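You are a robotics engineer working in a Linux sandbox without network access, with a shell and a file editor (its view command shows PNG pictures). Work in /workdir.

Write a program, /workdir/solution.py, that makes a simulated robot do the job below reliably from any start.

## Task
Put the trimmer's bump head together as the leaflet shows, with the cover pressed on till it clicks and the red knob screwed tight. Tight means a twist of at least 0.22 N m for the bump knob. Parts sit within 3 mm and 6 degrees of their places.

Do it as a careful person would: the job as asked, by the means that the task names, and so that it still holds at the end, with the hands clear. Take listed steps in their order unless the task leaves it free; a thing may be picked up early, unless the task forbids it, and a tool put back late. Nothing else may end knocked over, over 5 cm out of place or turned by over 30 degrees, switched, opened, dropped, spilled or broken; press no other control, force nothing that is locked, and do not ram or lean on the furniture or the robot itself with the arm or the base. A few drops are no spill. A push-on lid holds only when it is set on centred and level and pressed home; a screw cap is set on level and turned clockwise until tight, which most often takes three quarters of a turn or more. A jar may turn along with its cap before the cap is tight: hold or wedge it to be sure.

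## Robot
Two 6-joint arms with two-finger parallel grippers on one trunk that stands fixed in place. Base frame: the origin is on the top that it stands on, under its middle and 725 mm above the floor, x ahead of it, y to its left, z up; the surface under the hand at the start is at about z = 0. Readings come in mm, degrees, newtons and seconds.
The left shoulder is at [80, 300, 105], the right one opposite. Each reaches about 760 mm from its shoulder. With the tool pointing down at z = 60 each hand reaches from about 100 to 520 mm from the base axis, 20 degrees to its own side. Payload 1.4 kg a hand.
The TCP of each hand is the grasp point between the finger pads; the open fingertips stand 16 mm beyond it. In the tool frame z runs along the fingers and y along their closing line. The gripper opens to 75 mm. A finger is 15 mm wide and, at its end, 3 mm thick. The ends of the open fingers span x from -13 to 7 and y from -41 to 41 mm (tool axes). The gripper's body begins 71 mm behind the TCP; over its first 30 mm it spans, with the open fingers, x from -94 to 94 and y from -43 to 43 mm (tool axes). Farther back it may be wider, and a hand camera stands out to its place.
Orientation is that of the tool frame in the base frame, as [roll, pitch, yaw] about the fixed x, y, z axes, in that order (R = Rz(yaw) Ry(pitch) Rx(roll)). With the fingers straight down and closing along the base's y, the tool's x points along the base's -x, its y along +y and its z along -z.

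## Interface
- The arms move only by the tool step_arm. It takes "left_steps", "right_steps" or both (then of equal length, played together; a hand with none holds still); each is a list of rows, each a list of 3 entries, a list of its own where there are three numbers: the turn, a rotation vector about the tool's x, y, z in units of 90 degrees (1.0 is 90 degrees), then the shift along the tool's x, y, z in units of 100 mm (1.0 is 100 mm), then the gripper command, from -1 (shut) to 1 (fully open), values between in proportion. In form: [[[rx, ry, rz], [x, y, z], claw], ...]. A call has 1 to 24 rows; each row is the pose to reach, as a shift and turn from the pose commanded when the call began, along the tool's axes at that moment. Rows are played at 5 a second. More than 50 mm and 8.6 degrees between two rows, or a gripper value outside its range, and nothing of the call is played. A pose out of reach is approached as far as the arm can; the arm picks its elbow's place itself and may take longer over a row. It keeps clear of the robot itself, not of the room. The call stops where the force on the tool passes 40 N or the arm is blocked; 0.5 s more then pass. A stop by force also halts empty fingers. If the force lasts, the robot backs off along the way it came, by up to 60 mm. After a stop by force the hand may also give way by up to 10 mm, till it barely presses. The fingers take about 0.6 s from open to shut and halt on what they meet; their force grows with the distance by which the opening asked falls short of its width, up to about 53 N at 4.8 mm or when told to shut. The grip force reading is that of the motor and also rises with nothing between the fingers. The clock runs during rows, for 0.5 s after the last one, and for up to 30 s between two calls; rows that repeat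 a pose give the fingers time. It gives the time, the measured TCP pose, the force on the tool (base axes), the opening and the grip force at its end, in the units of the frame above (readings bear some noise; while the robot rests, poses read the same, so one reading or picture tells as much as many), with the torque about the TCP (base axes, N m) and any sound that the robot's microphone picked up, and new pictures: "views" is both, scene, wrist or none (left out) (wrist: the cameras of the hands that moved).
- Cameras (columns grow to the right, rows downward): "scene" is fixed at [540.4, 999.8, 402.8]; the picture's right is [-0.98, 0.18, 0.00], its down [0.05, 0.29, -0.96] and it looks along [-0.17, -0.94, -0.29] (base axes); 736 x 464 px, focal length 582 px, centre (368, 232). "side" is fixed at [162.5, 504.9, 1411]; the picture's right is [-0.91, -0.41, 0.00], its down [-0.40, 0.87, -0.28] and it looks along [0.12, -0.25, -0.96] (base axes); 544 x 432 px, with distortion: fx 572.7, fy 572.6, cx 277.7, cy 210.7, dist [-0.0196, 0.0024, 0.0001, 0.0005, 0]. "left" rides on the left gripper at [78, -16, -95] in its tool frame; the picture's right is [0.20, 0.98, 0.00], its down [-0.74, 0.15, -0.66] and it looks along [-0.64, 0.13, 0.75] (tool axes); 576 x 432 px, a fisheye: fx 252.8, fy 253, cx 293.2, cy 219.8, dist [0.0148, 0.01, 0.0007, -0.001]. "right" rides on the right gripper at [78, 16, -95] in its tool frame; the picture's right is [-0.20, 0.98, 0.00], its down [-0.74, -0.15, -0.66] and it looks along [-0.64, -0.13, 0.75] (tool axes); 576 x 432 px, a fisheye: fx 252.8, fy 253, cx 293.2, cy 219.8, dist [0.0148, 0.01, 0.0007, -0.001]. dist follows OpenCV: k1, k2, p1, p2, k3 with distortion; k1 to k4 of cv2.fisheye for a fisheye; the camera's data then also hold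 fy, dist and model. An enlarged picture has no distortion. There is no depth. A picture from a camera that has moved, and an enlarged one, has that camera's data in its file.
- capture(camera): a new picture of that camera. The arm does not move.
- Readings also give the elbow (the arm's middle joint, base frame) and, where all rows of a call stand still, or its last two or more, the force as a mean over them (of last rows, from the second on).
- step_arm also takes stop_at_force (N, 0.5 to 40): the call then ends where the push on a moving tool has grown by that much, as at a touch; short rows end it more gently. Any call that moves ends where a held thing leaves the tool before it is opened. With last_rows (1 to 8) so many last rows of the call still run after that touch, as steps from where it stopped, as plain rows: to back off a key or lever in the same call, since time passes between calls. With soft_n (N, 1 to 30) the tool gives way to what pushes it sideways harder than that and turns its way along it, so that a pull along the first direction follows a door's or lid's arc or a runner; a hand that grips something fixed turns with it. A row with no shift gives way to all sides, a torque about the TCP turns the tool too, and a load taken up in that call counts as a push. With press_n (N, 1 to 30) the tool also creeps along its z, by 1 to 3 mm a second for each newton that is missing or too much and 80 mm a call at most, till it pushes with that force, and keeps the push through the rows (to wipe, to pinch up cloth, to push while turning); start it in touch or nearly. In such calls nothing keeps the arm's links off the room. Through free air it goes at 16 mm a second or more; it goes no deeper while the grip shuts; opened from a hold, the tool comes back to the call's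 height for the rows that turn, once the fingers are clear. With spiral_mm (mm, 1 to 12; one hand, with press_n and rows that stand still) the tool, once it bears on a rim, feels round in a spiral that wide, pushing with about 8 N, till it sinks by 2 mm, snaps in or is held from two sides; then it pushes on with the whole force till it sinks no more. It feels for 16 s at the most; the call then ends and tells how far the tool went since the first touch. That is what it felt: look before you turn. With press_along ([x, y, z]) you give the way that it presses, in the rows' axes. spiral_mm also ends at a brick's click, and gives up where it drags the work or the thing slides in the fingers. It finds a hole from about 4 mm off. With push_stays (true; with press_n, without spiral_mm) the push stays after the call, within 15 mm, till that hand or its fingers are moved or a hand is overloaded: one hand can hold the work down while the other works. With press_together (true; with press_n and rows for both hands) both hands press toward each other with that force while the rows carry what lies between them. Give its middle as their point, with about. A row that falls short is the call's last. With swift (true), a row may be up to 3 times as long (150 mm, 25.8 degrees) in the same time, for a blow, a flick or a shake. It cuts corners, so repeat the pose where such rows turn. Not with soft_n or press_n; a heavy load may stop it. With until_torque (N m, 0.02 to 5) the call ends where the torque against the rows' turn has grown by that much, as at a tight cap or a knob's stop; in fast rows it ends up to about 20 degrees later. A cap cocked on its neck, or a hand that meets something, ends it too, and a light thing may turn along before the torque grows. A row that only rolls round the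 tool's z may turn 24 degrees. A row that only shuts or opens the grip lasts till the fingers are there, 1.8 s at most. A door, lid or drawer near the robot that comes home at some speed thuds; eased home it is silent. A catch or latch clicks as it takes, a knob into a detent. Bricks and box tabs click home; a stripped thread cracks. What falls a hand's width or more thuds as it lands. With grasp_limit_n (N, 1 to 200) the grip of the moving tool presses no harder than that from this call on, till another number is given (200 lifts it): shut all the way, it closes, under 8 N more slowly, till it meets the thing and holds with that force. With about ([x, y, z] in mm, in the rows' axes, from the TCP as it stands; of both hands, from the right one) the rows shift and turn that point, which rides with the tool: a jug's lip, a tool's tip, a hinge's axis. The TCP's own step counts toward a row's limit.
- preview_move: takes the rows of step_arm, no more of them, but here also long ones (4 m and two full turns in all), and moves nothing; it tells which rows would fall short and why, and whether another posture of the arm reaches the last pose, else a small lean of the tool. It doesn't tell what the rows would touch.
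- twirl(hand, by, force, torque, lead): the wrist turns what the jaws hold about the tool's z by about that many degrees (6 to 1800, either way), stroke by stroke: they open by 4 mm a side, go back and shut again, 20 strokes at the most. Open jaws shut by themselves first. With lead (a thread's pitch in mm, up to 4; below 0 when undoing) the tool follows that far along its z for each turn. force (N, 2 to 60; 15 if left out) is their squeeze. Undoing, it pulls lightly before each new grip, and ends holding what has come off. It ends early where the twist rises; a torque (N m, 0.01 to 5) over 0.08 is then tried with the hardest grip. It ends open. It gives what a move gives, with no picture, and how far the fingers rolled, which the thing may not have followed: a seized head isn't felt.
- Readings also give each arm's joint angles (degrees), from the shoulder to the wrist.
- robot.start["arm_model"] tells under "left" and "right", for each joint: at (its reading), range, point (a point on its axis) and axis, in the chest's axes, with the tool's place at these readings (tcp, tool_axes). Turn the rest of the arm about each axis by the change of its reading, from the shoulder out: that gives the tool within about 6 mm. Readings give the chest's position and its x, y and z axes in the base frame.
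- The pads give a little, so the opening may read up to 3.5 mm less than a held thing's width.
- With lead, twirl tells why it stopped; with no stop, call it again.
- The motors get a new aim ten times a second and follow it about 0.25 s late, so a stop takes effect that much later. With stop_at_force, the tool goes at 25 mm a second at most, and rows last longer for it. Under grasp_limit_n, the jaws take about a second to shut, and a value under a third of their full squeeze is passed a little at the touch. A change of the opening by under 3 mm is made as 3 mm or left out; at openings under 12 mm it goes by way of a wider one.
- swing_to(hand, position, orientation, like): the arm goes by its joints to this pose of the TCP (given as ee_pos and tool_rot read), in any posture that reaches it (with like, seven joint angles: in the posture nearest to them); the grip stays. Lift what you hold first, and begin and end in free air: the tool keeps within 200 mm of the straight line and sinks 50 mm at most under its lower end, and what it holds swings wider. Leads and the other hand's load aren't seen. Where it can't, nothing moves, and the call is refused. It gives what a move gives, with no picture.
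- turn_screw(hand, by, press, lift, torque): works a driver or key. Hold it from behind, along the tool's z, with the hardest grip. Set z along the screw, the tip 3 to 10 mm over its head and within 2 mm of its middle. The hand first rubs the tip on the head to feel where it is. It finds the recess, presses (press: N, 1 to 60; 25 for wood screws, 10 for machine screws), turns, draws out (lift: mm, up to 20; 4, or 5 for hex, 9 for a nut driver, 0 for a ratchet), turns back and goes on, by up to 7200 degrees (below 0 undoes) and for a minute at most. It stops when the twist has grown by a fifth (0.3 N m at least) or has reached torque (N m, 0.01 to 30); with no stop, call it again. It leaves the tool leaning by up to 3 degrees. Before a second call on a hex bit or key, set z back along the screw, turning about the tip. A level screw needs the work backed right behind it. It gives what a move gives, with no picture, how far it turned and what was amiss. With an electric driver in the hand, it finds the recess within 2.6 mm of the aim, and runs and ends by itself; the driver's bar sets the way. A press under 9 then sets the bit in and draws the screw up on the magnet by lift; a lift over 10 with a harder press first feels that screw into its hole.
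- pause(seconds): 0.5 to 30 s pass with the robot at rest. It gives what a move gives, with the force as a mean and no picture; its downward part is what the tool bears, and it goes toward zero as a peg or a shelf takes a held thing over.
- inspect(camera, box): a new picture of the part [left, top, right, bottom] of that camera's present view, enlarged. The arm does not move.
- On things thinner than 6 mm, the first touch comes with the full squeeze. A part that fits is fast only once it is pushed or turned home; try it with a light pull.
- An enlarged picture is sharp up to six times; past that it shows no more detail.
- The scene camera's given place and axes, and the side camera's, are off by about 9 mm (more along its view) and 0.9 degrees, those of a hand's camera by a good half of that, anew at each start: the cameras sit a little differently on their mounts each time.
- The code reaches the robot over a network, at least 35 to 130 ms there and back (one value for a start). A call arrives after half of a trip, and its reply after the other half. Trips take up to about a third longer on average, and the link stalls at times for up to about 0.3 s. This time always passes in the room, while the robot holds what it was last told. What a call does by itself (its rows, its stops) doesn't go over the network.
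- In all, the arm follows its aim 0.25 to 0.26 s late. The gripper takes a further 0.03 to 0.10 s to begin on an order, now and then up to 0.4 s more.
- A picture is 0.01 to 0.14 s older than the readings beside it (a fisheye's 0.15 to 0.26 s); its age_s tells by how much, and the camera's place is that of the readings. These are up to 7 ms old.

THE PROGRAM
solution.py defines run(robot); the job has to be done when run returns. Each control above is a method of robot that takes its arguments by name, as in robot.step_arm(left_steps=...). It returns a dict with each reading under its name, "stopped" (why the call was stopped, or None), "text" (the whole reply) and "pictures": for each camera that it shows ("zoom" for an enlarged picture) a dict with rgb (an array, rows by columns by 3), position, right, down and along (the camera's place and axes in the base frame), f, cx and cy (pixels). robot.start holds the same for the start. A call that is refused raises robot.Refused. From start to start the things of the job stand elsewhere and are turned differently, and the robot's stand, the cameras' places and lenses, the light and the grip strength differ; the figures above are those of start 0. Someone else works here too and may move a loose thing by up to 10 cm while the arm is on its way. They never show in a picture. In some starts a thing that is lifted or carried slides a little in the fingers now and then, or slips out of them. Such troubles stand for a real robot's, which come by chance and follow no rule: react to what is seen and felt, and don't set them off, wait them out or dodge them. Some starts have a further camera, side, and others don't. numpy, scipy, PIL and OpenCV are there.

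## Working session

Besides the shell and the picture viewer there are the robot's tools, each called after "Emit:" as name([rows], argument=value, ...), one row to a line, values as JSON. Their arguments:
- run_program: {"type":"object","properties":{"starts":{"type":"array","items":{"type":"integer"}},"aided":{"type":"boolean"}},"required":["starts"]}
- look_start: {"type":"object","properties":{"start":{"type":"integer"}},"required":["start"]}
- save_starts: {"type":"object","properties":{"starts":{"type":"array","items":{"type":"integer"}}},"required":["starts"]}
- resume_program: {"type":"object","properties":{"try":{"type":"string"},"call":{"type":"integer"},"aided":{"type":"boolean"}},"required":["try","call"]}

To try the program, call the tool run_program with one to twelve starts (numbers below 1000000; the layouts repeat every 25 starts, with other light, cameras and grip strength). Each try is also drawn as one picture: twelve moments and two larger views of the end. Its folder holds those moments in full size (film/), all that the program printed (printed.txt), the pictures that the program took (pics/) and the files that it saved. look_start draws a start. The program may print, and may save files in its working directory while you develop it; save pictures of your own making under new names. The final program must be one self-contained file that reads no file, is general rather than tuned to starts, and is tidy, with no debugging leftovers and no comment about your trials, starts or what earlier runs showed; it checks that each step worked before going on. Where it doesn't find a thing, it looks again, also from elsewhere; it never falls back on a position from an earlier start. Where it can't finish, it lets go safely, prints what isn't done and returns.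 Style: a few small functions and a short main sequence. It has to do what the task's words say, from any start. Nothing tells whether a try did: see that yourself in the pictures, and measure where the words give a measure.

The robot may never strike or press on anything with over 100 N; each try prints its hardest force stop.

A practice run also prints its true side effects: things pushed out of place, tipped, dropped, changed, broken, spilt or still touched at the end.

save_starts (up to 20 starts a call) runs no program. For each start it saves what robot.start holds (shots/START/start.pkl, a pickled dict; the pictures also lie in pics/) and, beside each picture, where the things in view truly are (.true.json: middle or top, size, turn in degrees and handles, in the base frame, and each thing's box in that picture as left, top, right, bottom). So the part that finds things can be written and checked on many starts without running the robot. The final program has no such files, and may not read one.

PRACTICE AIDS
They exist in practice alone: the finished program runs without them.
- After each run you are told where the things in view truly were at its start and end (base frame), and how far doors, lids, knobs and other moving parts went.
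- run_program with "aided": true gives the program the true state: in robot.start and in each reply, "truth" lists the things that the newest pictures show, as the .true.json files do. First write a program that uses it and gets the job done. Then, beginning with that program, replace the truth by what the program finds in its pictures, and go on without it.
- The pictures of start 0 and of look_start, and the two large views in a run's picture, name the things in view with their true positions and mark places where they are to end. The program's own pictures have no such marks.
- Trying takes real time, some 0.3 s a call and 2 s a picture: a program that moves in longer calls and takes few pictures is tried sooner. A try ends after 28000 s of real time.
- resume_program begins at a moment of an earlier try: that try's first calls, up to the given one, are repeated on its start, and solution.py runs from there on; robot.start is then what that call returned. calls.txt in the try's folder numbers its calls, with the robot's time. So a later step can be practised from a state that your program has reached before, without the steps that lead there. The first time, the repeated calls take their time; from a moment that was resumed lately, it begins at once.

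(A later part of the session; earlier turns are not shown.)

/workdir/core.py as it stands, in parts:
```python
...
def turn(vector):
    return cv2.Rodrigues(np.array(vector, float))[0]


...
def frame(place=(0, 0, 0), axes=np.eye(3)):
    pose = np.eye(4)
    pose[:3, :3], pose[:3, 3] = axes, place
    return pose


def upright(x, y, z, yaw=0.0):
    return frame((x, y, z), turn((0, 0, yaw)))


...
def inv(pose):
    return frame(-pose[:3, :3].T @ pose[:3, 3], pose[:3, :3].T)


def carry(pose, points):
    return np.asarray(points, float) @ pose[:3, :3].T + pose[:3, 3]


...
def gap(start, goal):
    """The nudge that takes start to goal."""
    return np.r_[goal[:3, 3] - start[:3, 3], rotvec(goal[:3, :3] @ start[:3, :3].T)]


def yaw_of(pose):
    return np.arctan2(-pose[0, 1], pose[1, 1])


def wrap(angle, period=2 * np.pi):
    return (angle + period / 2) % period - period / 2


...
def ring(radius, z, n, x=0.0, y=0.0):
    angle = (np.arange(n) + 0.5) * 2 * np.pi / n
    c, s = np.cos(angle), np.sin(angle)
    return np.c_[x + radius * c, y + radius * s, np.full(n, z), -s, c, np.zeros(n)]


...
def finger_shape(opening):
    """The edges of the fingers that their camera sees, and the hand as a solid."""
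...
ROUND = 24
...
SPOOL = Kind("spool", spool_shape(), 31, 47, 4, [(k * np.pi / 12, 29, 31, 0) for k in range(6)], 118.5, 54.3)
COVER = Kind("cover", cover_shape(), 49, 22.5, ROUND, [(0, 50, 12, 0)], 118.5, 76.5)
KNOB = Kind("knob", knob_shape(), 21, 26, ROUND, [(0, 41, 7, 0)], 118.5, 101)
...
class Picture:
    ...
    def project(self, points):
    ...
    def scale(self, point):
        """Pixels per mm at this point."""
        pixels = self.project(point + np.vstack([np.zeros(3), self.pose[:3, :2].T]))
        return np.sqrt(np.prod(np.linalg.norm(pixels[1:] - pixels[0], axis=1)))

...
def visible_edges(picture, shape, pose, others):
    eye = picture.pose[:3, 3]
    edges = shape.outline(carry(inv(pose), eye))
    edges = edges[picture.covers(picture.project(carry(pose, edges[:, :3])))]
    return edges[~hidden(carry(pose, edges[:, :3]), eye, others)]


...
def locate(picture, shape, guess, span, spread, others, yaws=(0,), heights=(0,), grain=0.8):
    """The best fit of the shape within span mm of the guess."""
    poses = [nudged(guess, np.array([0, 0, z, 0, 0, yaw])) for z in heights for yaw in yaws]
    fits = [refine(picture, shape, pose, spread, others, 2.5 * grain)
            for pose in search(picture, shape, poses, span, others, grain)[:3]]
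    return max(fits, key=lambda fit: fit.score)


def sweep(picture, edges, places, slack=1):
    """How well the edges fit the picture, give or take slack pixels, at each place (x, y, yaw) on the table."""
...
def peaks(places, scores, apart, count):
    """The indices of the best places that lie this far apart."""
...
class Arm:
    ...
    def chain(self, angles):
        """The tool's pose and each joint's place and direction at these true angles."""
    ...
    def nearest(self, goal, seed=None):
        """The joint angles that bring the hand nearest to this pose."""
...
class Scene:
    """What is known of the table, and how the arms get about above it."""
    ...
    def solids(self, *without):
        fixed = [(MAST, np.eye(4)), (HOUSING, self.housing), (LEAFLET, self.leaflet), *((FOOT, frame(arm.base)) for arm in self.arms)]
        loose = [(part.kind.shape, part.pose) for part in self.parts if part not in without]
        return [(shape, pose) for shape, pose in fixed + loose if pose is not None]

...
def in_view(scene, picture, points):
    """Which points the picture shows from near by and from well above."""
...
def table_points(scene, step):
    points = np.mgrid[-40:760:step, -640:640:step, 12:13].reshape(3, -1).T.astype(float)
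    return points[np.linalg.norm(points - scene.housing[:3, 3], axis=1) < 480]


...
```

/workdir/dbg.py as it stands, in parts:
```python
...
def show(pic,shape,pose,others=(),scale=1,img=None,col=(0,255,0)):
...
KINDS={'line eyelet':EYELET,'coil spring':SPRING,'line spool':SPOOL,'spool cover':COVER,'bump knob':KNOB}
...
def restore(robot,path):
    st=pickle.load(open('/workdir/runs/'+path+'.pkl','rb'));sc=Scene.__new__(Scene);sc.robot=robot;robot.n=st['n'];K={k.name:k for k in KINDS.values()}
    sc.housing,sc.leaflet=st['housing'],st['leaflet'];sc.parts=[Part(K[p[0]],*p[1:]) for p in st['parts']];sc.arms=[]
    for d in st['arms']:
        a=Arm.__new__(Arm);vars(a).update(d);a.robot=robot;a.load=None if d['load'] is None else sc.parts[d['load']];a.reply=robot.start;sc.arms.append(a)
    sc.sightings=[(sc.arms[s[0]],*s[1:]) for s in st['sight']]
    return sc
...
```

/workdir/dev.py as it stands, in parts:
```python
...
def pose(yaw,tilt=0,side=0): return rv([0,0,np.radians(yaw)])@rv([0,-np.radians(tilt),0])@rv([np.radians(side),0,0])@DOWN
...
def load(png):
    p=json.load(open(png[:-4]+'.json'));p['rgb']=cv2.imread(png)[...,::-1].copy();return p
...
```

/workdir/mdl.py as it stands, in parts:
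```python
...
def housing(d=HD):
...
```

View /workdir/tmp/v.png

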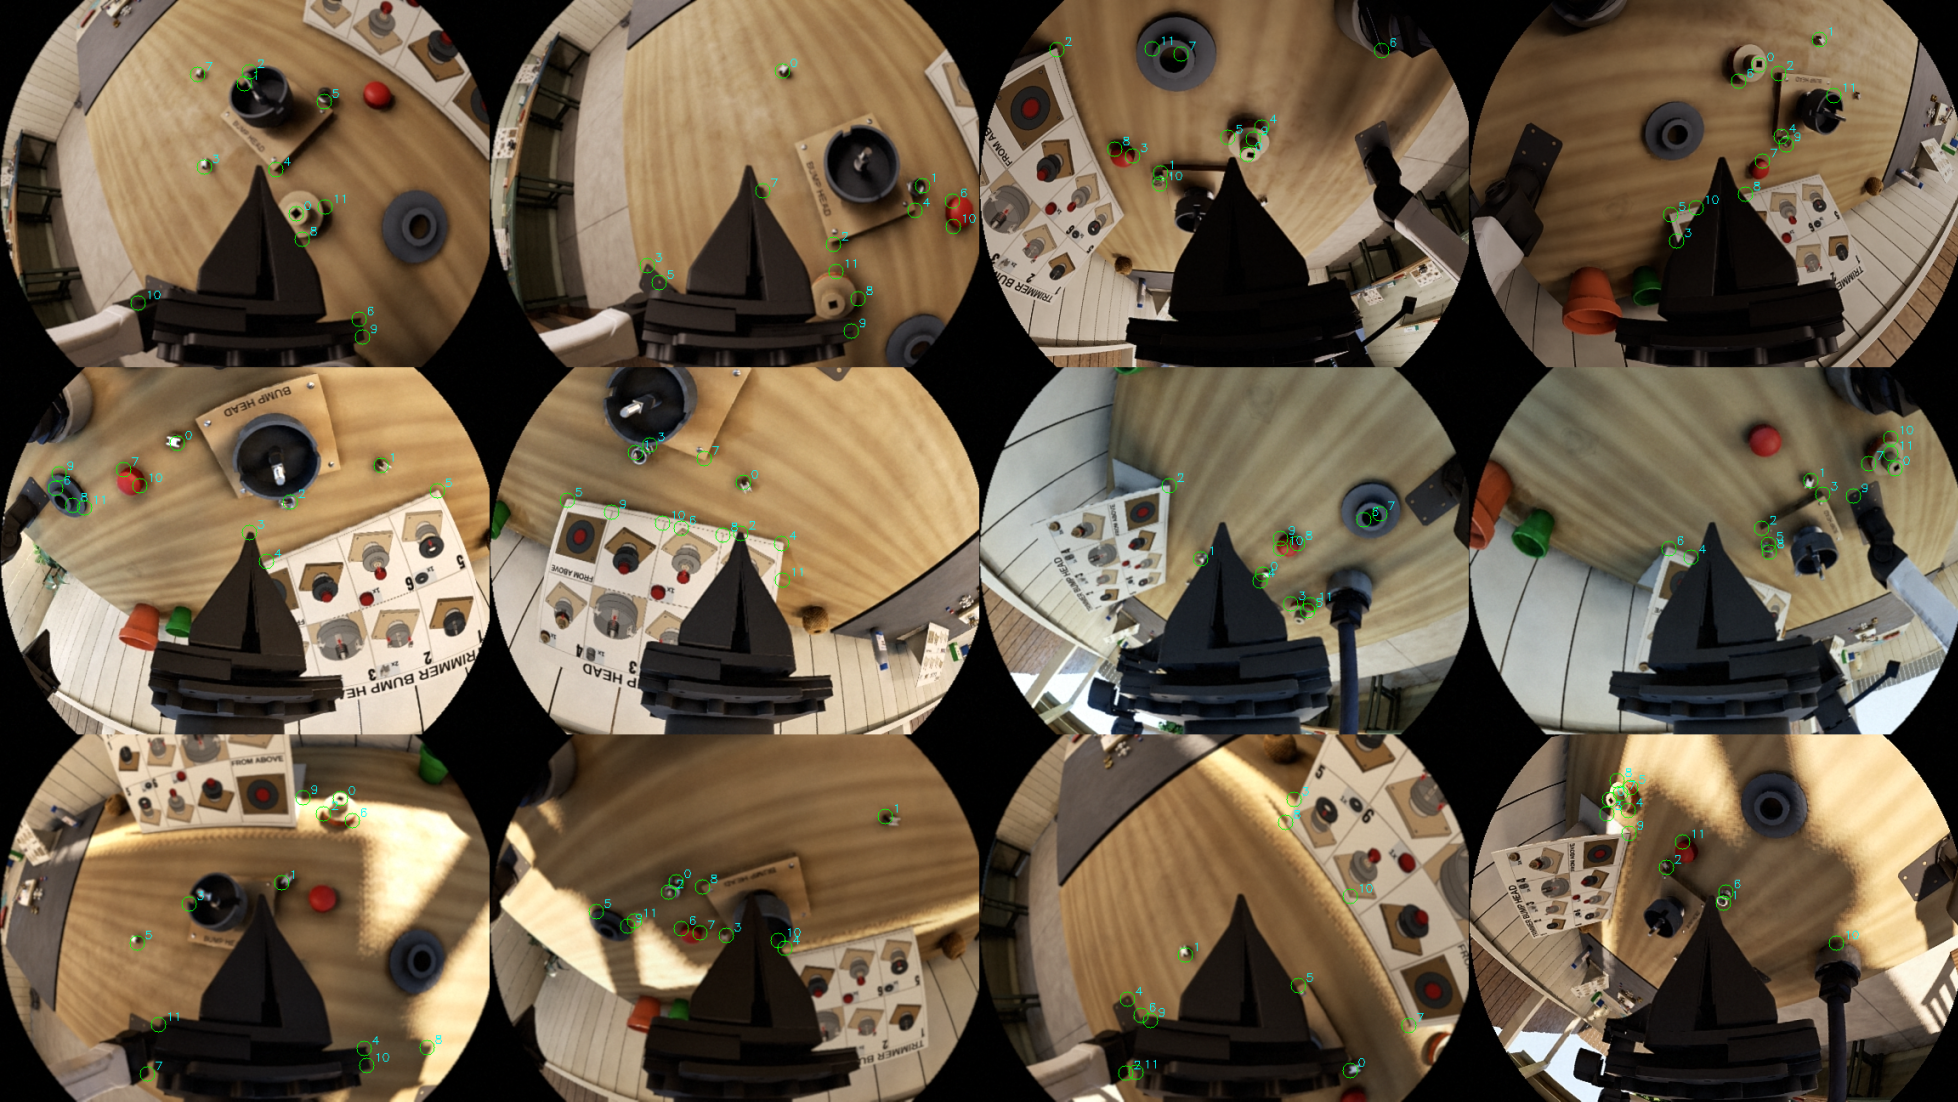

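```bash
cd /workdir && cat > t23.py <<'E'
import pickle,numpy as np,core,cv2,json,sys,time
from core import *
from dbg import KINDS
class R: pass
def scene(s,D):
    r=R();r.start=pickle.load(open(f'shots/{s%25}/start.pkl','rb'));sc=Scene(r);sc.housing=D['housing'];sc.leaflet=D['leaflet'];return sc
OUT={KNOB:ring(21.4,11,24),COVER:np.vstack([ring(49.3,6,32),ring(16.1,22,12)]),SPOOL:np.vstack([ring(31.85,22,24),ring(14.86,47,12)])}
if __name__=='__main__':
 for s in (5,7,14,16,21,22):
    D=pickle.load(open(f'runs/032_start{s}/looks.pkl','rb'));sc=scene(s,D)
    for d in D['looks']:
        p=Picture(d['data'],d['pose']);p.hand=(finger_shape(d['width']),d['hand']);t0=time.time()
        pts=table_points(sc,3);pts=pts[in_view(sc,p,pts)];t1=time.time();out=[]
        for n,k in KINDS.items():
            if k not in OUT: continue
            T=[t for t in D['truth'] if t['name']==n][0]
            if np.linalg.norm(pts[:,:2]-T['centre'][:2],axis=1).min()>4: continue
            sc_=sweep(p,OUT[k],pts*(1,1,0));I=peaks(pts,sc_,30,4)
            out.append(k.name+' '+' '.join('%.2f%s'%(sc_[i],'*' if np.linalg.norm(pts[i,:2]-T['centre'][:2])<35 else '') for i in I))
        print(s,len(pts),'%.1f %.1f'%(t1-t0,time.time()-t1),' | '.join(out))
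E
python3 t23.py
```

```text
5 28821 0.9 0.8 cover 0.47* 0.22 0.13 0.12 | knob 0.48* 0.47 0.32 0.23
5 29295 0.6 0.4 knob 0.27* 0.22 0.22 0.20
5 17588 0.4 0.9 spool 0.40* 0.36 0.24* 0.21 | cover 0.56* 0.18 0.13 0.13 | knob 0.47 0.44* 0.29* 0.28
5 20660 0.5 1.0 spool 0.43* 0.35 0.25 0.23* | cover 0.53* 0.29 0.19 0.17 | knob 0.50 0.44* 0.29 0.26
7 17727 0.4 0.6 cover 0.49* 0.14 0.13 0.13* | knob 0.47* 0.28 0.23 0.16
7 16468 0.4 0.0 
7 22291 0.8 0.9 cover 0.52* 0.17 0.16 0.14 | knob 0.49 0.41* 0.29 0.18
7 17905 0.4 0.6 spool 0.29* 0.25* 0.25 0.21 | knob 0.49* 0.28 0.26 0.22
14 31431 1.2 1.3 spool 0.39 0.33 0.28* 0.24 | cover 0.44* 0.17 0.16 0.16 | knob 0.49* 0.47 0.31 0.22
14 21063 0.4 0.3 knob 0.39* 0.30 0.24 0.23
14 21163 0.7 0.0 
14 23316 0.4 1.0 spool 0.41 0.31* 0.24 0.22 | cover 0.48* 0.17 0.15 0.14 | knob 0.47 0.46* 0.34 0.23
16 26055 0.6 1.3 spool 0.38 0.38* 0.21 0.21 | cover 0.50* 0.21 0.17 0.15 | knob 0.47 0.44* 0.25* 0.24
16 24338 0.6 0.9 cover 0.50* 0.15 0.13* 0.12 | knob 0.50* 0.49 0.24 0.21
16 19567 0.4 1.1 spool 0.40 0.32* 0.23 0.22 | cover 0.47* 0.24 0.23 0.17 | knob 0.50 0.49* 0.26 0.26
16 24022 0.6 0.9 spool 0.46* 0.41 0.14 0.13 | cover 0.50* 0.22 0.11 0.11
21 32625 1.0 1.2 spool 0.39* 0.33 0.27 0.18 | cover 0.48* 0.17 0.14 0.14
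21 18768 0.4 0.3 knob 0.42* 0.28 0.24* 0.20
21 31271 0.8 0.6 spool 0.36* 0.22 0.14 0.12
21 23681 0.5 1.0 cover 0.51* 0.16 0.13 0.13 | knob 0.49 0.38 0.28* 0.25
22 28464 1.1 0.9 spool 0.34 0.28* 0.16 0.14 | cover 0.50* 0.19 0.17 0.16
22 19568 0.3 0.5 knob 0.45* 0.23 0.21 0.20
22 27302 0.5 0.0 
22 18314 0.8 0.6 spool 0.41* 0.37 0.14 0.13 | cover 0.49* 0.23 0.17 0.17
```

```bash
cd /workdir && cat > t24.py <<'E'
import pickle,numpy as np,core,cv2,json,sys,time
from core import *
from dbg import KINDS,show
from t23 import scene
def zoom(z,hand):
    p=Picture.__new__(Picture);p.rgb,p.focal,p.centre,p.pose=z[1:];p.size=np.array(p.rgb.shape[1::-1]);p.bend=None;p.cache={};p.hand=hand;return p
if __name__=='__main__':
 res=[]
 for s in map(int,sys.argv[1:]):
    D=pickle.load(open(f'runs/032_start{s}/looks.pkl','rb'));sc=scene(s,D)
    for li,d in enumerate(D['looks']):
        for zi,z in enumerate(d['zooms']):
            p=zoom(z,(finger_shape(d['width']),d['hand']))
            for k in KINDS.values():
                t0=time.time()
                yaws=(0,) if k.symmetry==ROUND else np.arange(0,2*np.pi/k.symmetry-.01,np.pi/12)
                f=locate(p,k.shape,upright(*z[0][:2],0),k.radius/2+14,[10,10,4,.01,.01,.15],[p.hand,*sc.solids()],yaws,(0,),0.7)
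                T=min([t for t in D['truth'] if t['name'] in KINDS],key=lambda t:np.linalg.norm(f.pose[:2,3]-t['centre'][:2]))
                dist=np.linalg.norm(f.pose[:2,3]-T['centre'][:2])
                res.append((s,li,zi,k.name,f.score,KINDS[T['name']].name,dist,f.pose,time.time()-t0,np.degrees(wrap(yaw_of(f.pose)-np.radians(T['yaw']),2*np.pi/k.symmetry))))
 pickle.dump(res,open('tmp/cls%s.pkl'%sys.argv[1],'wb'))
E
time (python3 t24.py 5 7 14 & python3 t24.py 16 21 22; wait); python3 - <<'E'
import pickle,numpy as np
R=pickle.load(open('/workdir/tmp/cls5.pkl','rb'))+pickle.load(open('/workdir/tmp/cls16.pkl','rb'))
for k in ('eyelet','spring','spool','cover','knob'):
    r=[x for x in R if x[3]==k];print(k,'time',np.mean([x[8] for x in r]))
    pos=sorted([x for x in r if x[5]==k and x[6]<32],key=lambda x:-x[4]);neg=sorted([x for x in r if not(x[5]==k and x[6]<32)],key=lambda x:-x[4])
    print(' pos',' '.join('%.2f'%x[4]+('(%d)'%x[9] if k in('eyelet','spool') else '') for x in pos))
    print(' neg',' '.join('%.2f:%s%d[%d,%d,%d]'%(x[4],x[5][:3],x[6],*x[:3]) for x in neg[:14]))
E
```

```text
eyelet time 0.5142160033186277
 pos 0.62(-2) 0.57(0) 0.54(0) 0.50(-2) 0.50(0) 0.50(0) 0.50(0) 0.48(-2) 0.46(0) 0.44(-2) 0.43(-2) 0.43(0) 0.42(0) 0.40(-1) 0.39(1) 0.38(-2) 0.38(0) 0.38(0) 0.37(-3) 0.36(0) 0.36(-2) 0.35(-1) 0.35(-1) 0.17(-48) 0.11(78) 0.11(-67)
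 neg 0.47:cov277[16,1,9] 0.47:eye271[14,2,10] 0.45:cov20[16,3,4] 0.43:eye35[5,0,7] 0.41:eye35[21,0,8] 0.39:kno237[5,3,3] 0.37:eye79[7,1,7] 0.35:spo245[21,2,7] 0.33:eye65[22,1,7] 0.31:spr39[21,2,8] 0.30:cov211[5,3,5] 0.28:eye75[21,3,2] 0.28:spo21[5,2,9] 0.28:spr71[21,1,1]
spring time 0.1443874231643147
 pos 0.42 0.41 0.41 0.40 0.40 0.37 0.35 0.34 0.34 0.33 0.32 0.31 0.31 0.31 0.31 0.30 0.27 0.26 0.25 0.25 0.25 0.20 0.15 0.10
 neg 0.38:eye136[5,3,11] 0.37:cov278[16,1,9] 0.24:kno228[5,3,3] 0.22:eye22[5,3,1] 0.20:spr34[5,1,1] 0.18:spo278[21,2,7] 0.18:eye311[14,0,7] 0.16:spo76[5,1,9] 0.16:spo44[14,3,5] 0.15:spo186[22,3,9] 0.14:cov225[21,0,6] 0.14:spr151[7,1,9] 0.14:eye155[22,0,7] 0.14:spo22[7,3,7]
spool time 0.3001377400424745
 pos 0.51(-2) 0.50(-1) 0.48(-1) 0.48(-2) 0.47(-2) 0.45(-2) 0.44(-1) 0.43(0) 0.43(0) 0.42(-2) 0.42(-1) 0.42(0) 0.41(0) 0.41(-2) 0.41(0) 0.41(0) 0.41(-2) 0.41(-1) 0.40(0) 0.38(0) 0.36(-29) 0.34(-3) 0.34(-2) 0.33(0) 0.24(17) 0.15(-36) 0.12(2) 0.12(-32) 0.10(2) 0.10(-14) 0.09(24) 0.09(14) 0.08(14) 0.07(29) 0.00(-6)
 neg 0.35:eye149[7,1,6] 0.30:cov6[16,3,3] 0.25:cov22[16,0,6] 0.23:cov8[5,2,7] 0.23:cov22[16,0,7] 0.23:cov18[7,2,7] 0.23:cov7[16,3,8] 0.23:spr76[16,2,0] 0.23:cov49[22,1,11] 0.22:cov19[7,2,6] 0.21:cov19[22,3,11] 0.21:cov18[16,1,7] 0.21:cov18[16,1,6] 0.21:cov56[22,2,5]
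cover time 0.1581804503997167
 pos 0.60 0.47 0.44 0.43 0.41 0.41 0.39 0.39 0.39 0.39 0.39 0.38 0.38 0.38 0.37 0.35 0.34 0.33 0.33 0.33 0.32 0.28 0.08 0.07 0.05 0.00
 neg 0.29:spo21[7,3,11] 0.25:eye155[22,3,5] 0.24:spr46[16,2,3] 0.21:eye176[22,2,11] 0.20:spr86[16,1,4] 0.19:spr137[5,3,11] 0.19:spr64[16,2,0] 0.19:eye189[22,0,7] 0.18:eye141[7,1,8] 0.17:spo16[14,3,4] 0.17:spo17[14,3,0] 0.16:spo28[22,0,1] 0.16:eye177[16,1,11] 0.15:spr47[7,1,3]
knob time 0.13149023056030273
 pos 0.52 0.48 0.47 0.47 0.42 0.42 0.41 0.39 0.39 0.39 0.38 0.38 0.38 0.37 0.37 0.36 0.36 0.36 0.35 0.32 0.31 0.30 0.29 0.00
 neg 0.37:cov9[16,3,3] 0.26:cov10[16,3,4] 0.26:cov9[16,3,8] 0.25:spr32[5,1,1] 0.24:kno218[5,3,3] 0.23:spr32[5,1,4] 0.23:spr11[7,1,1] 0.22:cov17[5,2,7] 0.22:spo9[7,3,7] 0.19:spr49[16,2,3] 0.19:spr12[7,1,3] 0.18:spo18[5,0,0] 0.18:eye26[14,2,0] 0.18:spo20[14,3,5]
real	3m4.940s
user	5m3.802s
sys	0m4.516s
```

```bash
cd /workdir && cat > t25.py <<'E'
import pickle,numpy as np,core,cv2
from core import *
from dbg import KINDS,show
from t23 import scene
from t24 import zoom
R=pickle.load(open('/workdir/tmp/cls5.pkl','rb'))+pickle.load(open('/workdir/tmp/cls16.pkl','rb'))
K={k.name:k for k in KINDS.values()}
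DD={s:pickle.load(open(f'runs/032_start{s}/looks.pkl','rb')) for s in (5,7,14,16,21,22)};SC={s:scene(s,DD[s]) for s in DD}
def tile(x):
    d=DD[x[0]]['looks'][x[1]];p=zoom(d['zooms'][x[2]],(finger_shape(d['width']),d['hand']));k=K[x[3]];o=[p.hand,*SC[x[0]].solids()]
    im=show(p,k.shape,x[7],o);c=p.project(carry(x[7],k.shape.middle)).astype(int);h=int(p.scale(x[7][:3,3])*(k.radius+16))
    fr=len(visible_edges(p,k.shape,x[7],o+[(k.shape,x[7])]))/max(1,len(visible_edges(p,k.shape,x[7],[(k.shape,x[7])])))
    im=cv2.copyMakeBorder(im,400,400,400,400,0)[c[1]+400-h:c[1]+400+h,c[0]+400-h:c[0]+400+h];im=cv2.resize(im,(220,220))
    cv2.putText(im,'%s %.2f v%.2f'%(x[3][:3],x[4],fr),(2,14),0,.5,(255,255,0),1);return im
L=[]
for k,n in (('eyelet',14),('spring',4)):
    r=[x for x in R if x[3]==k];L+=sorted([x for x in r if not(x[5]==k and x[6]<32)],key=lambda x:-x[4])[:n]
L+=sorted([x for x in R if x[3]=='spring' and x[5]=='spring' and x[6]<32],key=lambda x:-x[4])[2:]
T=[tile(x) for x in L][:40]
cv2.imwrite('tmp/v.png',np.vstack([np.hstack(T[i:i+8]) for i in range(0,40,8)]))
E
python3 t25.py
```

```text
(no output)
```

View /workdir/tmp/v.png

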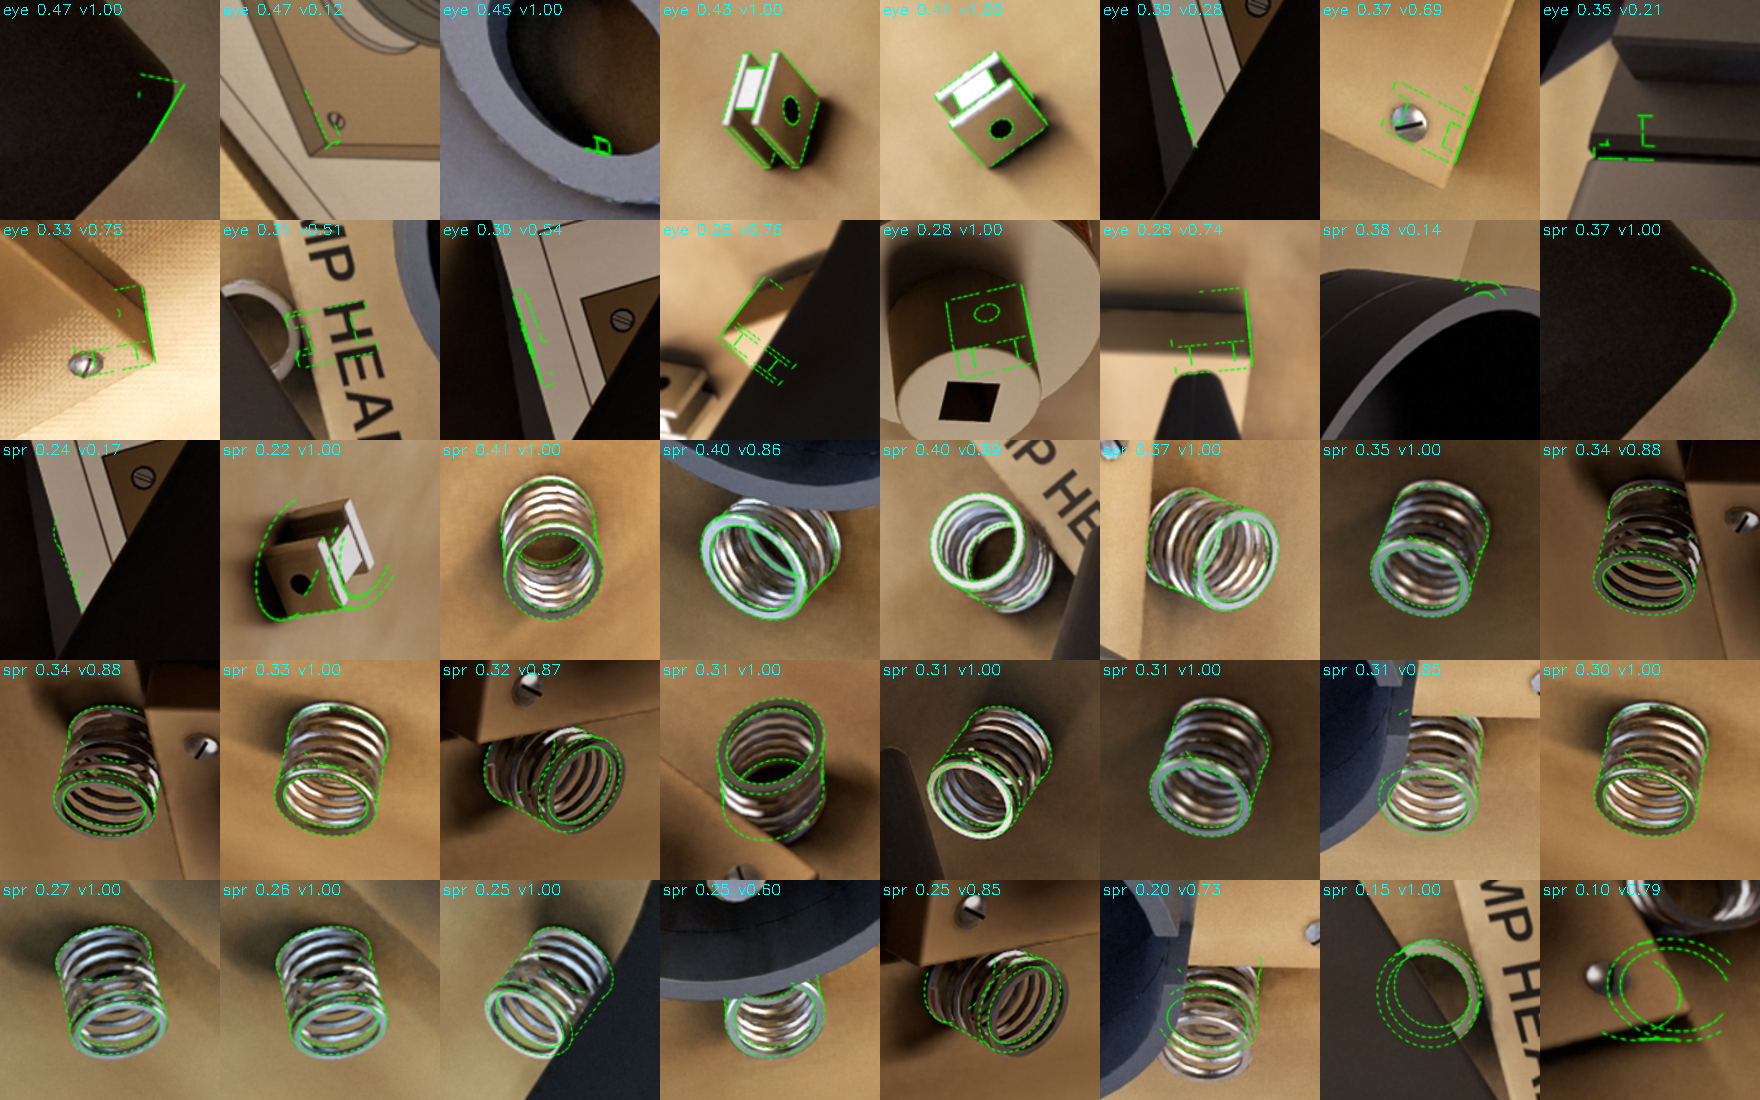

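```bash
cd /workdir && python3 - <<'E'
import pickle,numpy as np,core
from core import *
from dbg import KINDS
R=pickle.load(open('/workdir/tmp/cls5.pkl','rb'))+pickle.load(open('/workdir/tmp/cls16.pkl','rb'))
for s in (5,7,14,16,21,22):
    D=pickle.load(open(f'runs/032_start{s}/looks.pkl','rb'));st=pickle.load(open(f'runs/032_start{s}/s0.pkl','rb'))
    print(s,'H',D['housing'][:2,3],np.degrees(yaw_of(D['housing'])).round(1),[np.degrees(a['error']) for a in st['arms']],[x[0] for x in st['sight']])
    for li,d in enumerate(D['looks']):
        seen={}
        for x in R:
            if x[0]==s and x[1]==li and x[3]==x[5] and x[4]>.3 and x[6]<38:
                T=min([t for t in D['truth'] if t['name'] in KINDS],key=lambda t:np.linalg.norm(x[7][:2,3]-t['centre'][:2]))
                seen[tuple(T['centre'][:2])]=(x[7][:3,3]-(*T['centre'][:2],0)).round().astype(int).tolist()
        print('   ',d['side'],'  '.join('(%d,%d)%s'%(*k,v) for k,v in seen.items()))
E
```

```text
5 H [426.5 113.2] 43.1 [array([ 1.5,  0.3, -1.1, -4.2, -1.5, -1.2,  0.1,  0.1,  0.1]), array([-2.4,  0.1, -0. ,  0.4, -0. , -1.5, -0.1,  0.1, -0.2])] [0, 0, 0, 0, 0, 0, 1, 1, 1, 1, 1]
    left (249,78)[14, -14, 3]  (329,248)[21, -18, 2]  (430,39)[16, -21, -1]  (541,297)[21, -29, 2]
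    left (541,297)[23, -21, 2]
    right (249,78)[15, -5, 0]  (430,39)[17, -10, 0]  (431,-43)[12, -12, 0]  (236,-88)[8, -6, 2]
    right (249,78)[15, -6, -1]  (329,248)[21, -9, 0]  (430,39)[12, -13, 2]  (431,-43)[12, -12, 0]
7 H [200.1 227.7] 89.6 [array([-0.2, -0. ,  0.3,  0.1,  0.8,  5.1,  0.1,  0.1,  0.1]), array([-0.2,  0.3,  0.7,  1.6,  3. ,  2.7, -0.2, -0.2, -0. ])] [0, 0, 0, 0, 1, 1, 1, 1]
    left (148,115)[-2, 0, 3]  (277,372)[0, -4, 1]  (115,-146)[-3, -13, 0]  (166,14)[-2, -2, 1]
    left (277,372)[-4, 1, 1]  (289,219)[-3, 1, -2]
    right (148,115)[2, -9, -1]  (9,144)[1, -4, -5]  (115,-146)[-1, -6, 1]  (166,14)[0, -4, -4]
    right (148,115)[-2, -5, 1]
14 H [346.7 168.3] 88.1 [array([ 1.2,  0.1,  0. ,  0.2, -1.2,  2.2, -0.3,  0.3,  0.1]), array([-0.8,  0.4,  1.6,  4. ,  2.4,  0.9, -0.3, -0.1, -0. ])] [0, 0, 0, 0, 0, 0, 1, 1, 1]
    left (562,1)[-11, -25, -2]  (412,87)[-11, -19, 5]  (266,406)[4, -18, 1]
    left (271,62)[-6, -12, 0]  (266,406)[2, -10, 0]  (412,87)[-9, -13, 3]  (303,-140)[-14, -9, 4]  (385,27)[-8, -14, 1]
    left (266,406)[5, -7, 1]
    right (562,1)[-8, -22, -2]  (271,62)[-3, -13, 0]  (412,87)[-4, -19, 1]  (385,27)[-5, -14, -2]
16 H [328.3 -51.5] 134.2 [array([ 1.1,  0.2, -0.2,  0.2,  1.4, -0.8,  0. ,  0.2, -0.1]), array([-0.9,  1. ,  0.1,  2.1, -0.5, -0.6,  0. ,  0.1, -0.1])] [0, 0, 0, 0, 0, 0, 1, 1, 1, 1, 1]
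    right (494,-219)[-6, -9, 1]  (74,-59)[-1, -5, 3]  (184,49)[-1, -4, -2]  (245,-139)[-3, -6, 1]
    right (74,-59)[-5, 5, 0]  (367,34)[-1, 0, 0]  (245,-139)[-5, 2, 2]
    right (223,179)[-3, 0, 3]  (367,34)[0, 2, -1]  (184,49)[-4, 3, 0]
    right (494,-219)[-8, -9, -1]  (245,-139)[-4, -5, -1]
21 H [391.8  76.6] 43.2 [array([ 0.4, -0.1, -0.2, -4.8, -3.4,  3.3, -0. ,  0.3,  0.2]), array([-4.1,  0.5,  0.1,  1.5, -0.3,  3. ,  0.2, -0.3, -0. ])] [0, 0, 0, 0, 0, 1, 1, 1]
    left (275,266)[25, -14, 1]  (316,142)[22, -15, -3]  (494,142)[18, -25, 2]  (476,259)[23, -27, 3]
    right (275,266)[23, -6, 4]  (239,106)[19, -5, 2]
    left (275,266)[23, -12, 4]  (494,142)[16, -20, 2]  (476,259)[22, -20, 0]
    right (239,106)[11, -15, -5]  (254,-214)[3, -17, 1]
22 H [364.9  93.3] -0.5 [array([-0. ,  0.2, -0.1,  1.2, -1. ,  4.5,  0.2, -0.1,  0.1]), array([-0.2, -0.1,  0.8,  2.2,  2.3, -0.8, -0. , -0.3, -0.1])] [0, 0, 0, 0, 0, 0, 1, 1, 1, 1, 1, 1]
    left (543,79)[-7, -11, 5]  (664,75)[-3, -12, 0]
    right (272,89)[-7, -7, 3]  (222,-6)[-7, -6, 2]  (203,187)[-5, -2, 0]
    right (272,89)[-3, -15, 0]  (222,-6)[-3, -13, 1]  (543,79)[-4, -15, -1]
    left (543,79)[-6, -8, 3]
```

```bash
cd /workdir && cat > t26.py <<'E'
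import pickle,numpy as np,core
from core import *
from dbg import KINDS,restore
from t23 import R as RR
R=pickle.load(open('/workdir/tmp/cls5.pkl','rb'))+pickle.load(open('/workdir/tmp/cls16.pkl','rb'))
for s in (5,7,14,16,21,22):
    D=pickle.load(open(f'runs/032_start{s}/looks.pkl','rb'));r=RR();r.start=None;sc=restore(r,f'032_start{s}/s0')
    obs=[]
    for li,d in enumerate(D['looks']):
        a=sc.arms[d['side']=='right'];seen={}
        j=a.nearest(d['hand'],d['j'])
        for x in R:
            if x[0]==s and x[1]==li and x[3]==x[5] and x[4]>.3 and x[6]<38:
                T=min([t for t in D['truth'] if t['name'] in KINDS],key=lambda t:np.linalg.norm(x[7][:2,3]-t['centre'][:2]))
                seen[tuple(T['centre'][:2])]=carry(inv(d['pose']),x[7][:3,3])
        obs+=[(a,j,np.r_[k,0],v/np.linalg.norm(v)) for k,v in seen.items()]
    def cam(a,j,e): return a.chain(j+e[:6])[0]@frame(e[9:12],turn(e[6:9]))@a.mount
    for name,spread,use in (('A',[.04]*6+[.008]*3+[.01]*3,0),('A',[.04]*6+[.008]*3+[.01]*3,1),('B',[.04]*6+[.05]*3+[3]*3,1),('C',[.01]*6+[.05]*3+[3]*3,0),('C',[.01]*6+[.05]*3+[3]*3,1),('D',[.02]*6+[.05]*3+[2]*3,0)):
        def mis(x,parts=False):
            E=x[3:].reshape(2,12)
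            m=[w@gap(upright(x[0],x[1],0,x[2]),cam(a,j,E[sc.arms.index(a)])@seen) for a,j,seen,w in sc.sightings]
            p=[]
            for a,j,P,v in obs:
                c=carry(inv(cam(a,j,E[sc.arms.index(a)])),P);p.append(np.cross(v,c))
            if parts: return np.concatenate(m),np.array(p)
            return np.concatenate([*m,np.ravel(p)/2*use,(E/spread).ravel()])
        x=least_squares(mis,np.r_[sc.housing[:2,3],yaw_of(sc.housing),np.zeros(24)],loss='soft_l1',x_scale=[1,1,.005]+([.005]*9+[1]*3)*2,ftol=1e-5).x
        m,p=mis(x,True);E=x[3:].reshape(2,12)*([57.3]*9+[1]*3)
        print(s,name,use,'H',x[:2],'housing rms %.2f parts rms %.1f'%(m.std(),np.sqrt((p**2).sum(1).mean())),E[0],E[1])
E
python3 t26.py
```

```text
5 A 0 H [426.5 113.2] housing rms 0.72 parts rms 21.7 [ 1.5  0.3 -1.1 -4.2 -1.5 -1.2  0.1  0.1  0.1 -0.  -0.  -0. ] [-2.4  0.1 -0.   0.4 -0.  -1.5 -0.1  0.1 -0.2 -0.   0.  -0. ]
5 A 1 H [418.2 124. ] housing rms 1.84 parts rms 5.3 [-0.  -1.8  1.  -3.6 -2.4 -1.5 -0.4 -0.9  0.2 -0.  -0.  -0. ] [-0.6  0.5 -0.4  0.4 -0.2 -1.1  0.   0.3  0.  -0.  -0.  -0. ]
5 B 1 H [417.4 124.9] housing rms 1.54 parts rms 3.7 [ 0.2 -2.2  2.9 -5.2 -2.  -0.6 -0.2 -0.6  0.9 -1.6  0.1 -8.1] [-0.5  0.4 -0.2  0.3 -0.2 -0.5  0.   0.4 -0.5 -1.2 -0.3 -0.3]
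5 C 0 H [425.6 115.3] housing rms 0.64 parts rms 18.8 [ 1.2 -0.1 -0.6 -4.2 -1.6 -0.1  0.   0.   1.3 -1.   0.7 -0.6] [-2.2  0.2  0.2  0.1  0.  -0.1 -0.1  0.1 -1.6 -1.1 -0.5 -1. ]
5 C 1 H [419.1 123.9] housing rms 1.54 parts rms 4.1 [ 0.1 -1.5  1.6 -4.3 -2.1 -0.1 -0.2 -0.8  1.6 -1.9  0.7 -5.5] [-0.5  0.3  0.   0.1 -0.1 -0.1 -0.   0.4 -0.8 -0.9 -0.8 -0.6]
5 D 0 H [426.  114.4] housing rms 0.63 parts rms 19.9 [ 1.3  0.1 -0.8 -4.2 -1.5 -0.3  0.   0.   1.  -0.8  0.5 -0.4] [-2.3  0.1  0.2  0.2 -0.  -0.3 -0.1  0.1 -1.5 -1.  -0.3 -0.7]
7 A 0 H [200.1 227.7] housing rms 0.71 parts rms 5.2 [-0.2 -0.   0.3  0.1  0.8  5.1  0.1  0.1  0.1 -0.  -0.  -0. ] [-0.2  0.3  0.7  1.6  3.   2.7 -0.2 -0.2 -0.  -0.   0.  -0. ]
7 A 1 H [200.4 229.2] housing rms 0.85 parts rms 3.3 [-0.8 -0.   0.3  0.1  0.7  4.6  0.   0.1  0.1 -0.  -0.  -0. ] [-0.4  0.7  0.3  1.6  2.6  2.4  0.2 -0.4  0.1 -0.  -0.  -0. ]
7 B 1 H [200.5 229.3] housing rms 0.83 parts rms 3.2 [-1.1 -0.2  0.5 -0.   0.7  2.6  0.1  0.1 -1.5 -0.6 -2.5 -0.5] [-0.4  0.6  0.6  1.4  2.6  1.2  0.2 -0.4  1.4 -0.3  0.6 -0.9]
7 C 0 H [200.1 227.7] housing rms 0.68 parts rms 5.3 [-0.5 -0.1  0.3  0.1  0.7  0.2  0.1  0.1 -4.6 -0.6 -4.3  0.2] [-0.3  0.2  1.   1.4  3.   0.1 -0.1 -0.2  2.5 -0.4  2.3 -0.7]
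7 C 1 H [200.5 228.8] housing rms 0.85 parts rms 3.2 [-0.8 -0.1  0.3  0.1  0.7  0.2  0.   0.1 -4.2 -0.6 -4.1  0.2] [-0.4  0.5  0.8  1.3  2.5  0.1  0.3 -0.4  2.4 -0.4  1.4 -0.9]
7 D 0 H [200.3 228.1] housing rms 0.68 parts rms 5.2 [-0.6 -0.1  0.4  0.1  0.7  1.1  0.1  0.2 -3.5 -0.5 -3.6 -0.1] [-0.3  0.3  0.8  1.5  3.   0.7 -0.2 -0.2  1.9 -0.5  1.8 -0.5]
14 A 0 H [346.7 168.3] housing rms 0.91 parts rms 15.7 [ 1.2  0.1  0.   0.2 -1.2  2.2 -0.3  0.3  0.1  0.  -0.  -0. ] [-0.8  0.4  1.6  4.   2.4  0.9 -0.3 -0.1 -0.  -0.   0.  -0. ]
14 A 1 H [348.3 180.4] housing rms 1.22 parts rms 2.0 [-1.  -0.4  0.5  0.4 -1.1  1.9 -0.2  0.2  0.1 -0.  -0.  -0. ] [-1.2  3.1 -1.6  4.5  1.8 -1.3 -0.1 -0.1 -0.1 -0.   0.  -0. ]
14 B 1 H [348.3 180.5] housing rms 1.11 parts rms 2.1 [-1.  -0.5  0.7  0.2 -1.1  1.  -0.3  0.3 -0.8 -0.1 -1.1 -1.1] [-1.4  3.1 -0.1  3.   1.7 -0.6 -0.1 -0.1 -1.   0.3  0.  -7.3]
14 C 0 H [346.8 170.2] housing rms 0.87 parts rms 13.5 [ 0.9 -0.1  0.2  0.1 -1.2  0.1 -0.3  0.3 -1.9  0.  -1.7 -0.5] [-0.9  0.6  2.   3.3  2.4  0.  -0.4 -0.1  0.5 -0.9  0.6 -2.9]
14 C 1 H [348.3 180.2] housing rms 1.10 parts rms 2.1 [-0.9 -0.4  0.6  0.2 -1.1  0.1 -0.2  0.3 -1.7 -0.1 -1.7 -1. ] [-1.4  3.   0.4  2.5  1.6 -0.1 -0.  -0.1 -1.5  0.3 -0.2 -8.6]
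14 D 0 H [346.5 169. ] housing rms 0.87 parts rms 15.2 [ 1.1 -0.   0.2  0.1 -1.2  0.6 -0.3  0.3 -1.5  0.  -1.3 -0.5] [-0.8  0.3  2.   3.7  2.5  0.2 -0.4 -0.1  0.6 -1.   0.5 -1.3]
16 A 0 H [328.3 -51.5] housing rms 0.87 parts rms 6.0 [ 1.1  0.2 -0.2  0.2  1.4 -0.8  0.   0.2 -0.1 -0.   0.   0. ] [-0.9  1.   0.1  2.1 -0.5 -0.6  0.   0.1 -0.1 -0.   0.  -0. ]
16 A 1 H [330.2 -49.9] housing rms 0.91 parts rms 5.2 [ 0.7  0.2 -0.2  0.2  1.4 -1.1 -0.   0.2 -0.1 -0.   0.   0. ] [-1.   1.6 -0.6  2.2 -0.7 -0.9  0.2  0.   0.1 -0.  -0.  -0. ]
16 B 1 H [330.3 -50.1] housing rms 0.86 parts rms 5.2 [ 0.6  0.2 -0.4  0.5  1.4 -0.5 -0.   0.2  0.5 -0.9  0.3  1.1] [-1.   1.5 -0.1  1.8 -0.7 -0.5  0.2  0.1 -0.4 -0.6 -0.5 -1.4]
16 C 0 H [327.6 -51.4] housing rms 0.76 parts rms 6.7 [ 1.   0.  -0.   0.3  1.3 -0.  -0.1  0.2  0.9 -0.9  0.5  0.4] [-0.6  0.6  0.9  1.7 -0.4 -0.  -0.1  0.1 -0.4 -1.9  0.2 -1.4]
16 C 1 H [329.7 -49.8] housing rms 0.86 parts rms 5.3 [ 0.6  0.1 -0.1  0.3  1.3 -0.1 -0.1  0.2  1.  -0.8  0.6  0.4] [-0.8  1.4  0.3  1.5 -0.5 -0.   0.1  0.1 -0.6 -0.7 -0.8 -2.5]
16 D 0 H [327.7 -52. ] housing rms 0.74 parts rms 6.9 [ 1.1  0.1 -0.2  0.3  1.4 -0.2 -0.   0.2  0.6 -0.9  0.4  0.7] [-0.8  0.5  0.7  1.9 -0.4 -0.  -0.   0.1 -0.5 -1.6  0.2 -0.8]
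21 A 0 H [391.8  76.6] housing rms 0.77 parts rms 25.9 [ 0.4 -0.1 -0.2 -4.8 -3.4  3.3 -0.   0.3  0.2  0.  -0.  -0. ] [-4.1  0.5  0.1  1.5 -0.3  3.   0.2 -0.3 -0.   0.   0.   0. ]
21 A 1 H [382.1  90. ] housing rms 2.43 parts rms 6.5 [-1.3 -2.9  2.8 -4.5 -4.5  2.9 -0.3 -1.   0.3 -0.  -0.  -0. ] [-1.5  1.2 -0.7  1.7 -0.1  4.5  0.1 -0.3  0.1 -0.  -0.  -0. ]
21 B 1 H [381.3  91.4] housing rms 1.80 parts rms 5.6 [ -1.1  -3.6   5.9  -7.2  -3.9   1.9  -0.2  -0.2  -0.9  -1.1  -2.9 -11.4] [-1.2  1.1 -0.7  1.7 -0.   2.5  0.1 -0.2  2.2 -1.6  1.4  0.3]
21 C 0 H [391.4  77.5] housing rms 0.75 parts rms 24.2 [ 0.2 -0.3 -0.1 -4.5 -3.4  0.1 -0.   0.3 -2.8 -0.1 -3.3  0.5] [-4.   0.5  0.3  1.2 -0.3  0.1  0.2 -0.3  2.9  0.2  2.7 -0.7]
21 C 1 H [382.4  89.4] housing rms 1.67 parts rms 6.2 [-1.1 -2.8  4.1 -5.8 -4.1  0.1 -0.2 -0.5 -2.5 -1.2 -4.  -7.6] [-1.3  0.8  0.1  1.2  0.1  0.2  0.1 -0.2  4.7 -1.7  3.2 -1.2]
21 D 0 H [391.7  77.1] housing rms 0.73 parts rms 25.0 [ 0.2 -0.2 -0.1 -4.7 -3.4  0.8 -0.   0.3 -2.2  0.  -2.6  0.2] [-4.2  0.5  0.1  1.4 -0.4  0.8  0.3 -0.3  2.1  0.4  2.1 -0.2]
22 A 0 H [364.9  93.3] housing rms 1.21 parts rms 9.3 [-0.   0.2 -0.1  1.2 -1.   4.5  0.2 -0.1  0.1 -0.  -0.  -0. ] [-0.2 -0.1  0.8  2.2  2.3 -0.8 -0.  -0.3 -0.1 -0.   0.  -0. ]
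22 A 1 H [367.2  98.1] housing rms 1.38 parts rms 3.0 [-0.9  0.2 -0.1  1.3 -0.9  4.4  0.3 -0.1  0.2 -0.  -0.  -0. ] [-0.5  1.1 -0.6  2.4  1.7 -1.7  0.4 -0.5  0.  -0.  -0.  -0. ]
22 B 1 H [367.1  97. ] housing rms 1.34 parts rms 2.7 [-0.8  0.2 -0.3  1.5 -0.9  2.5  0.3 -0.1 -1.6 -0.5 -2.2  1. ] [-0.6  0.6  0.4  1.8  1.7 -0.9  0.5 -0.5 -0.7 -1.3 -0.8 -2.1]
22 C 0 H [365.   94.4] housing rms 1.15 parts rms 8.2 [-0.2  0.1  0.1  1.1 -1.   0.2  0.2 -0.1 -4.2 -0.5 -3.6 -0.4] [-0.3 -0.   1.   1.9  2.2 -0.   0.  -0.4 -1.1 -0.9 -0.2 -1.5]
22 C 1 H [366.7  97.3] housing rms 1.34 parts rms 2.7 [-0.8  0.1 -0.   1.3 -0.9  0.2  0.3 -0.1 -4.  -0.5 -3.9  0.2] [-0.5  0.6  0.6  1.7  1.6 -0.1  0.5 -0.5 -1.5 -1.3 -1.4 -2.5]
22 D 0 H [364.9  94. ] housing rms 1.15 parts rms 8.4 [-0.2  0.1  0.   1.2 -1.   1.   0.2 -0.1 -3.3 -0.5 -2.9 -0.1] [-0.2 -0.1  1.   2.   2.2 -0.2  0.  -0.4 -0.9 -0.9 -0.2 -0.8]
```

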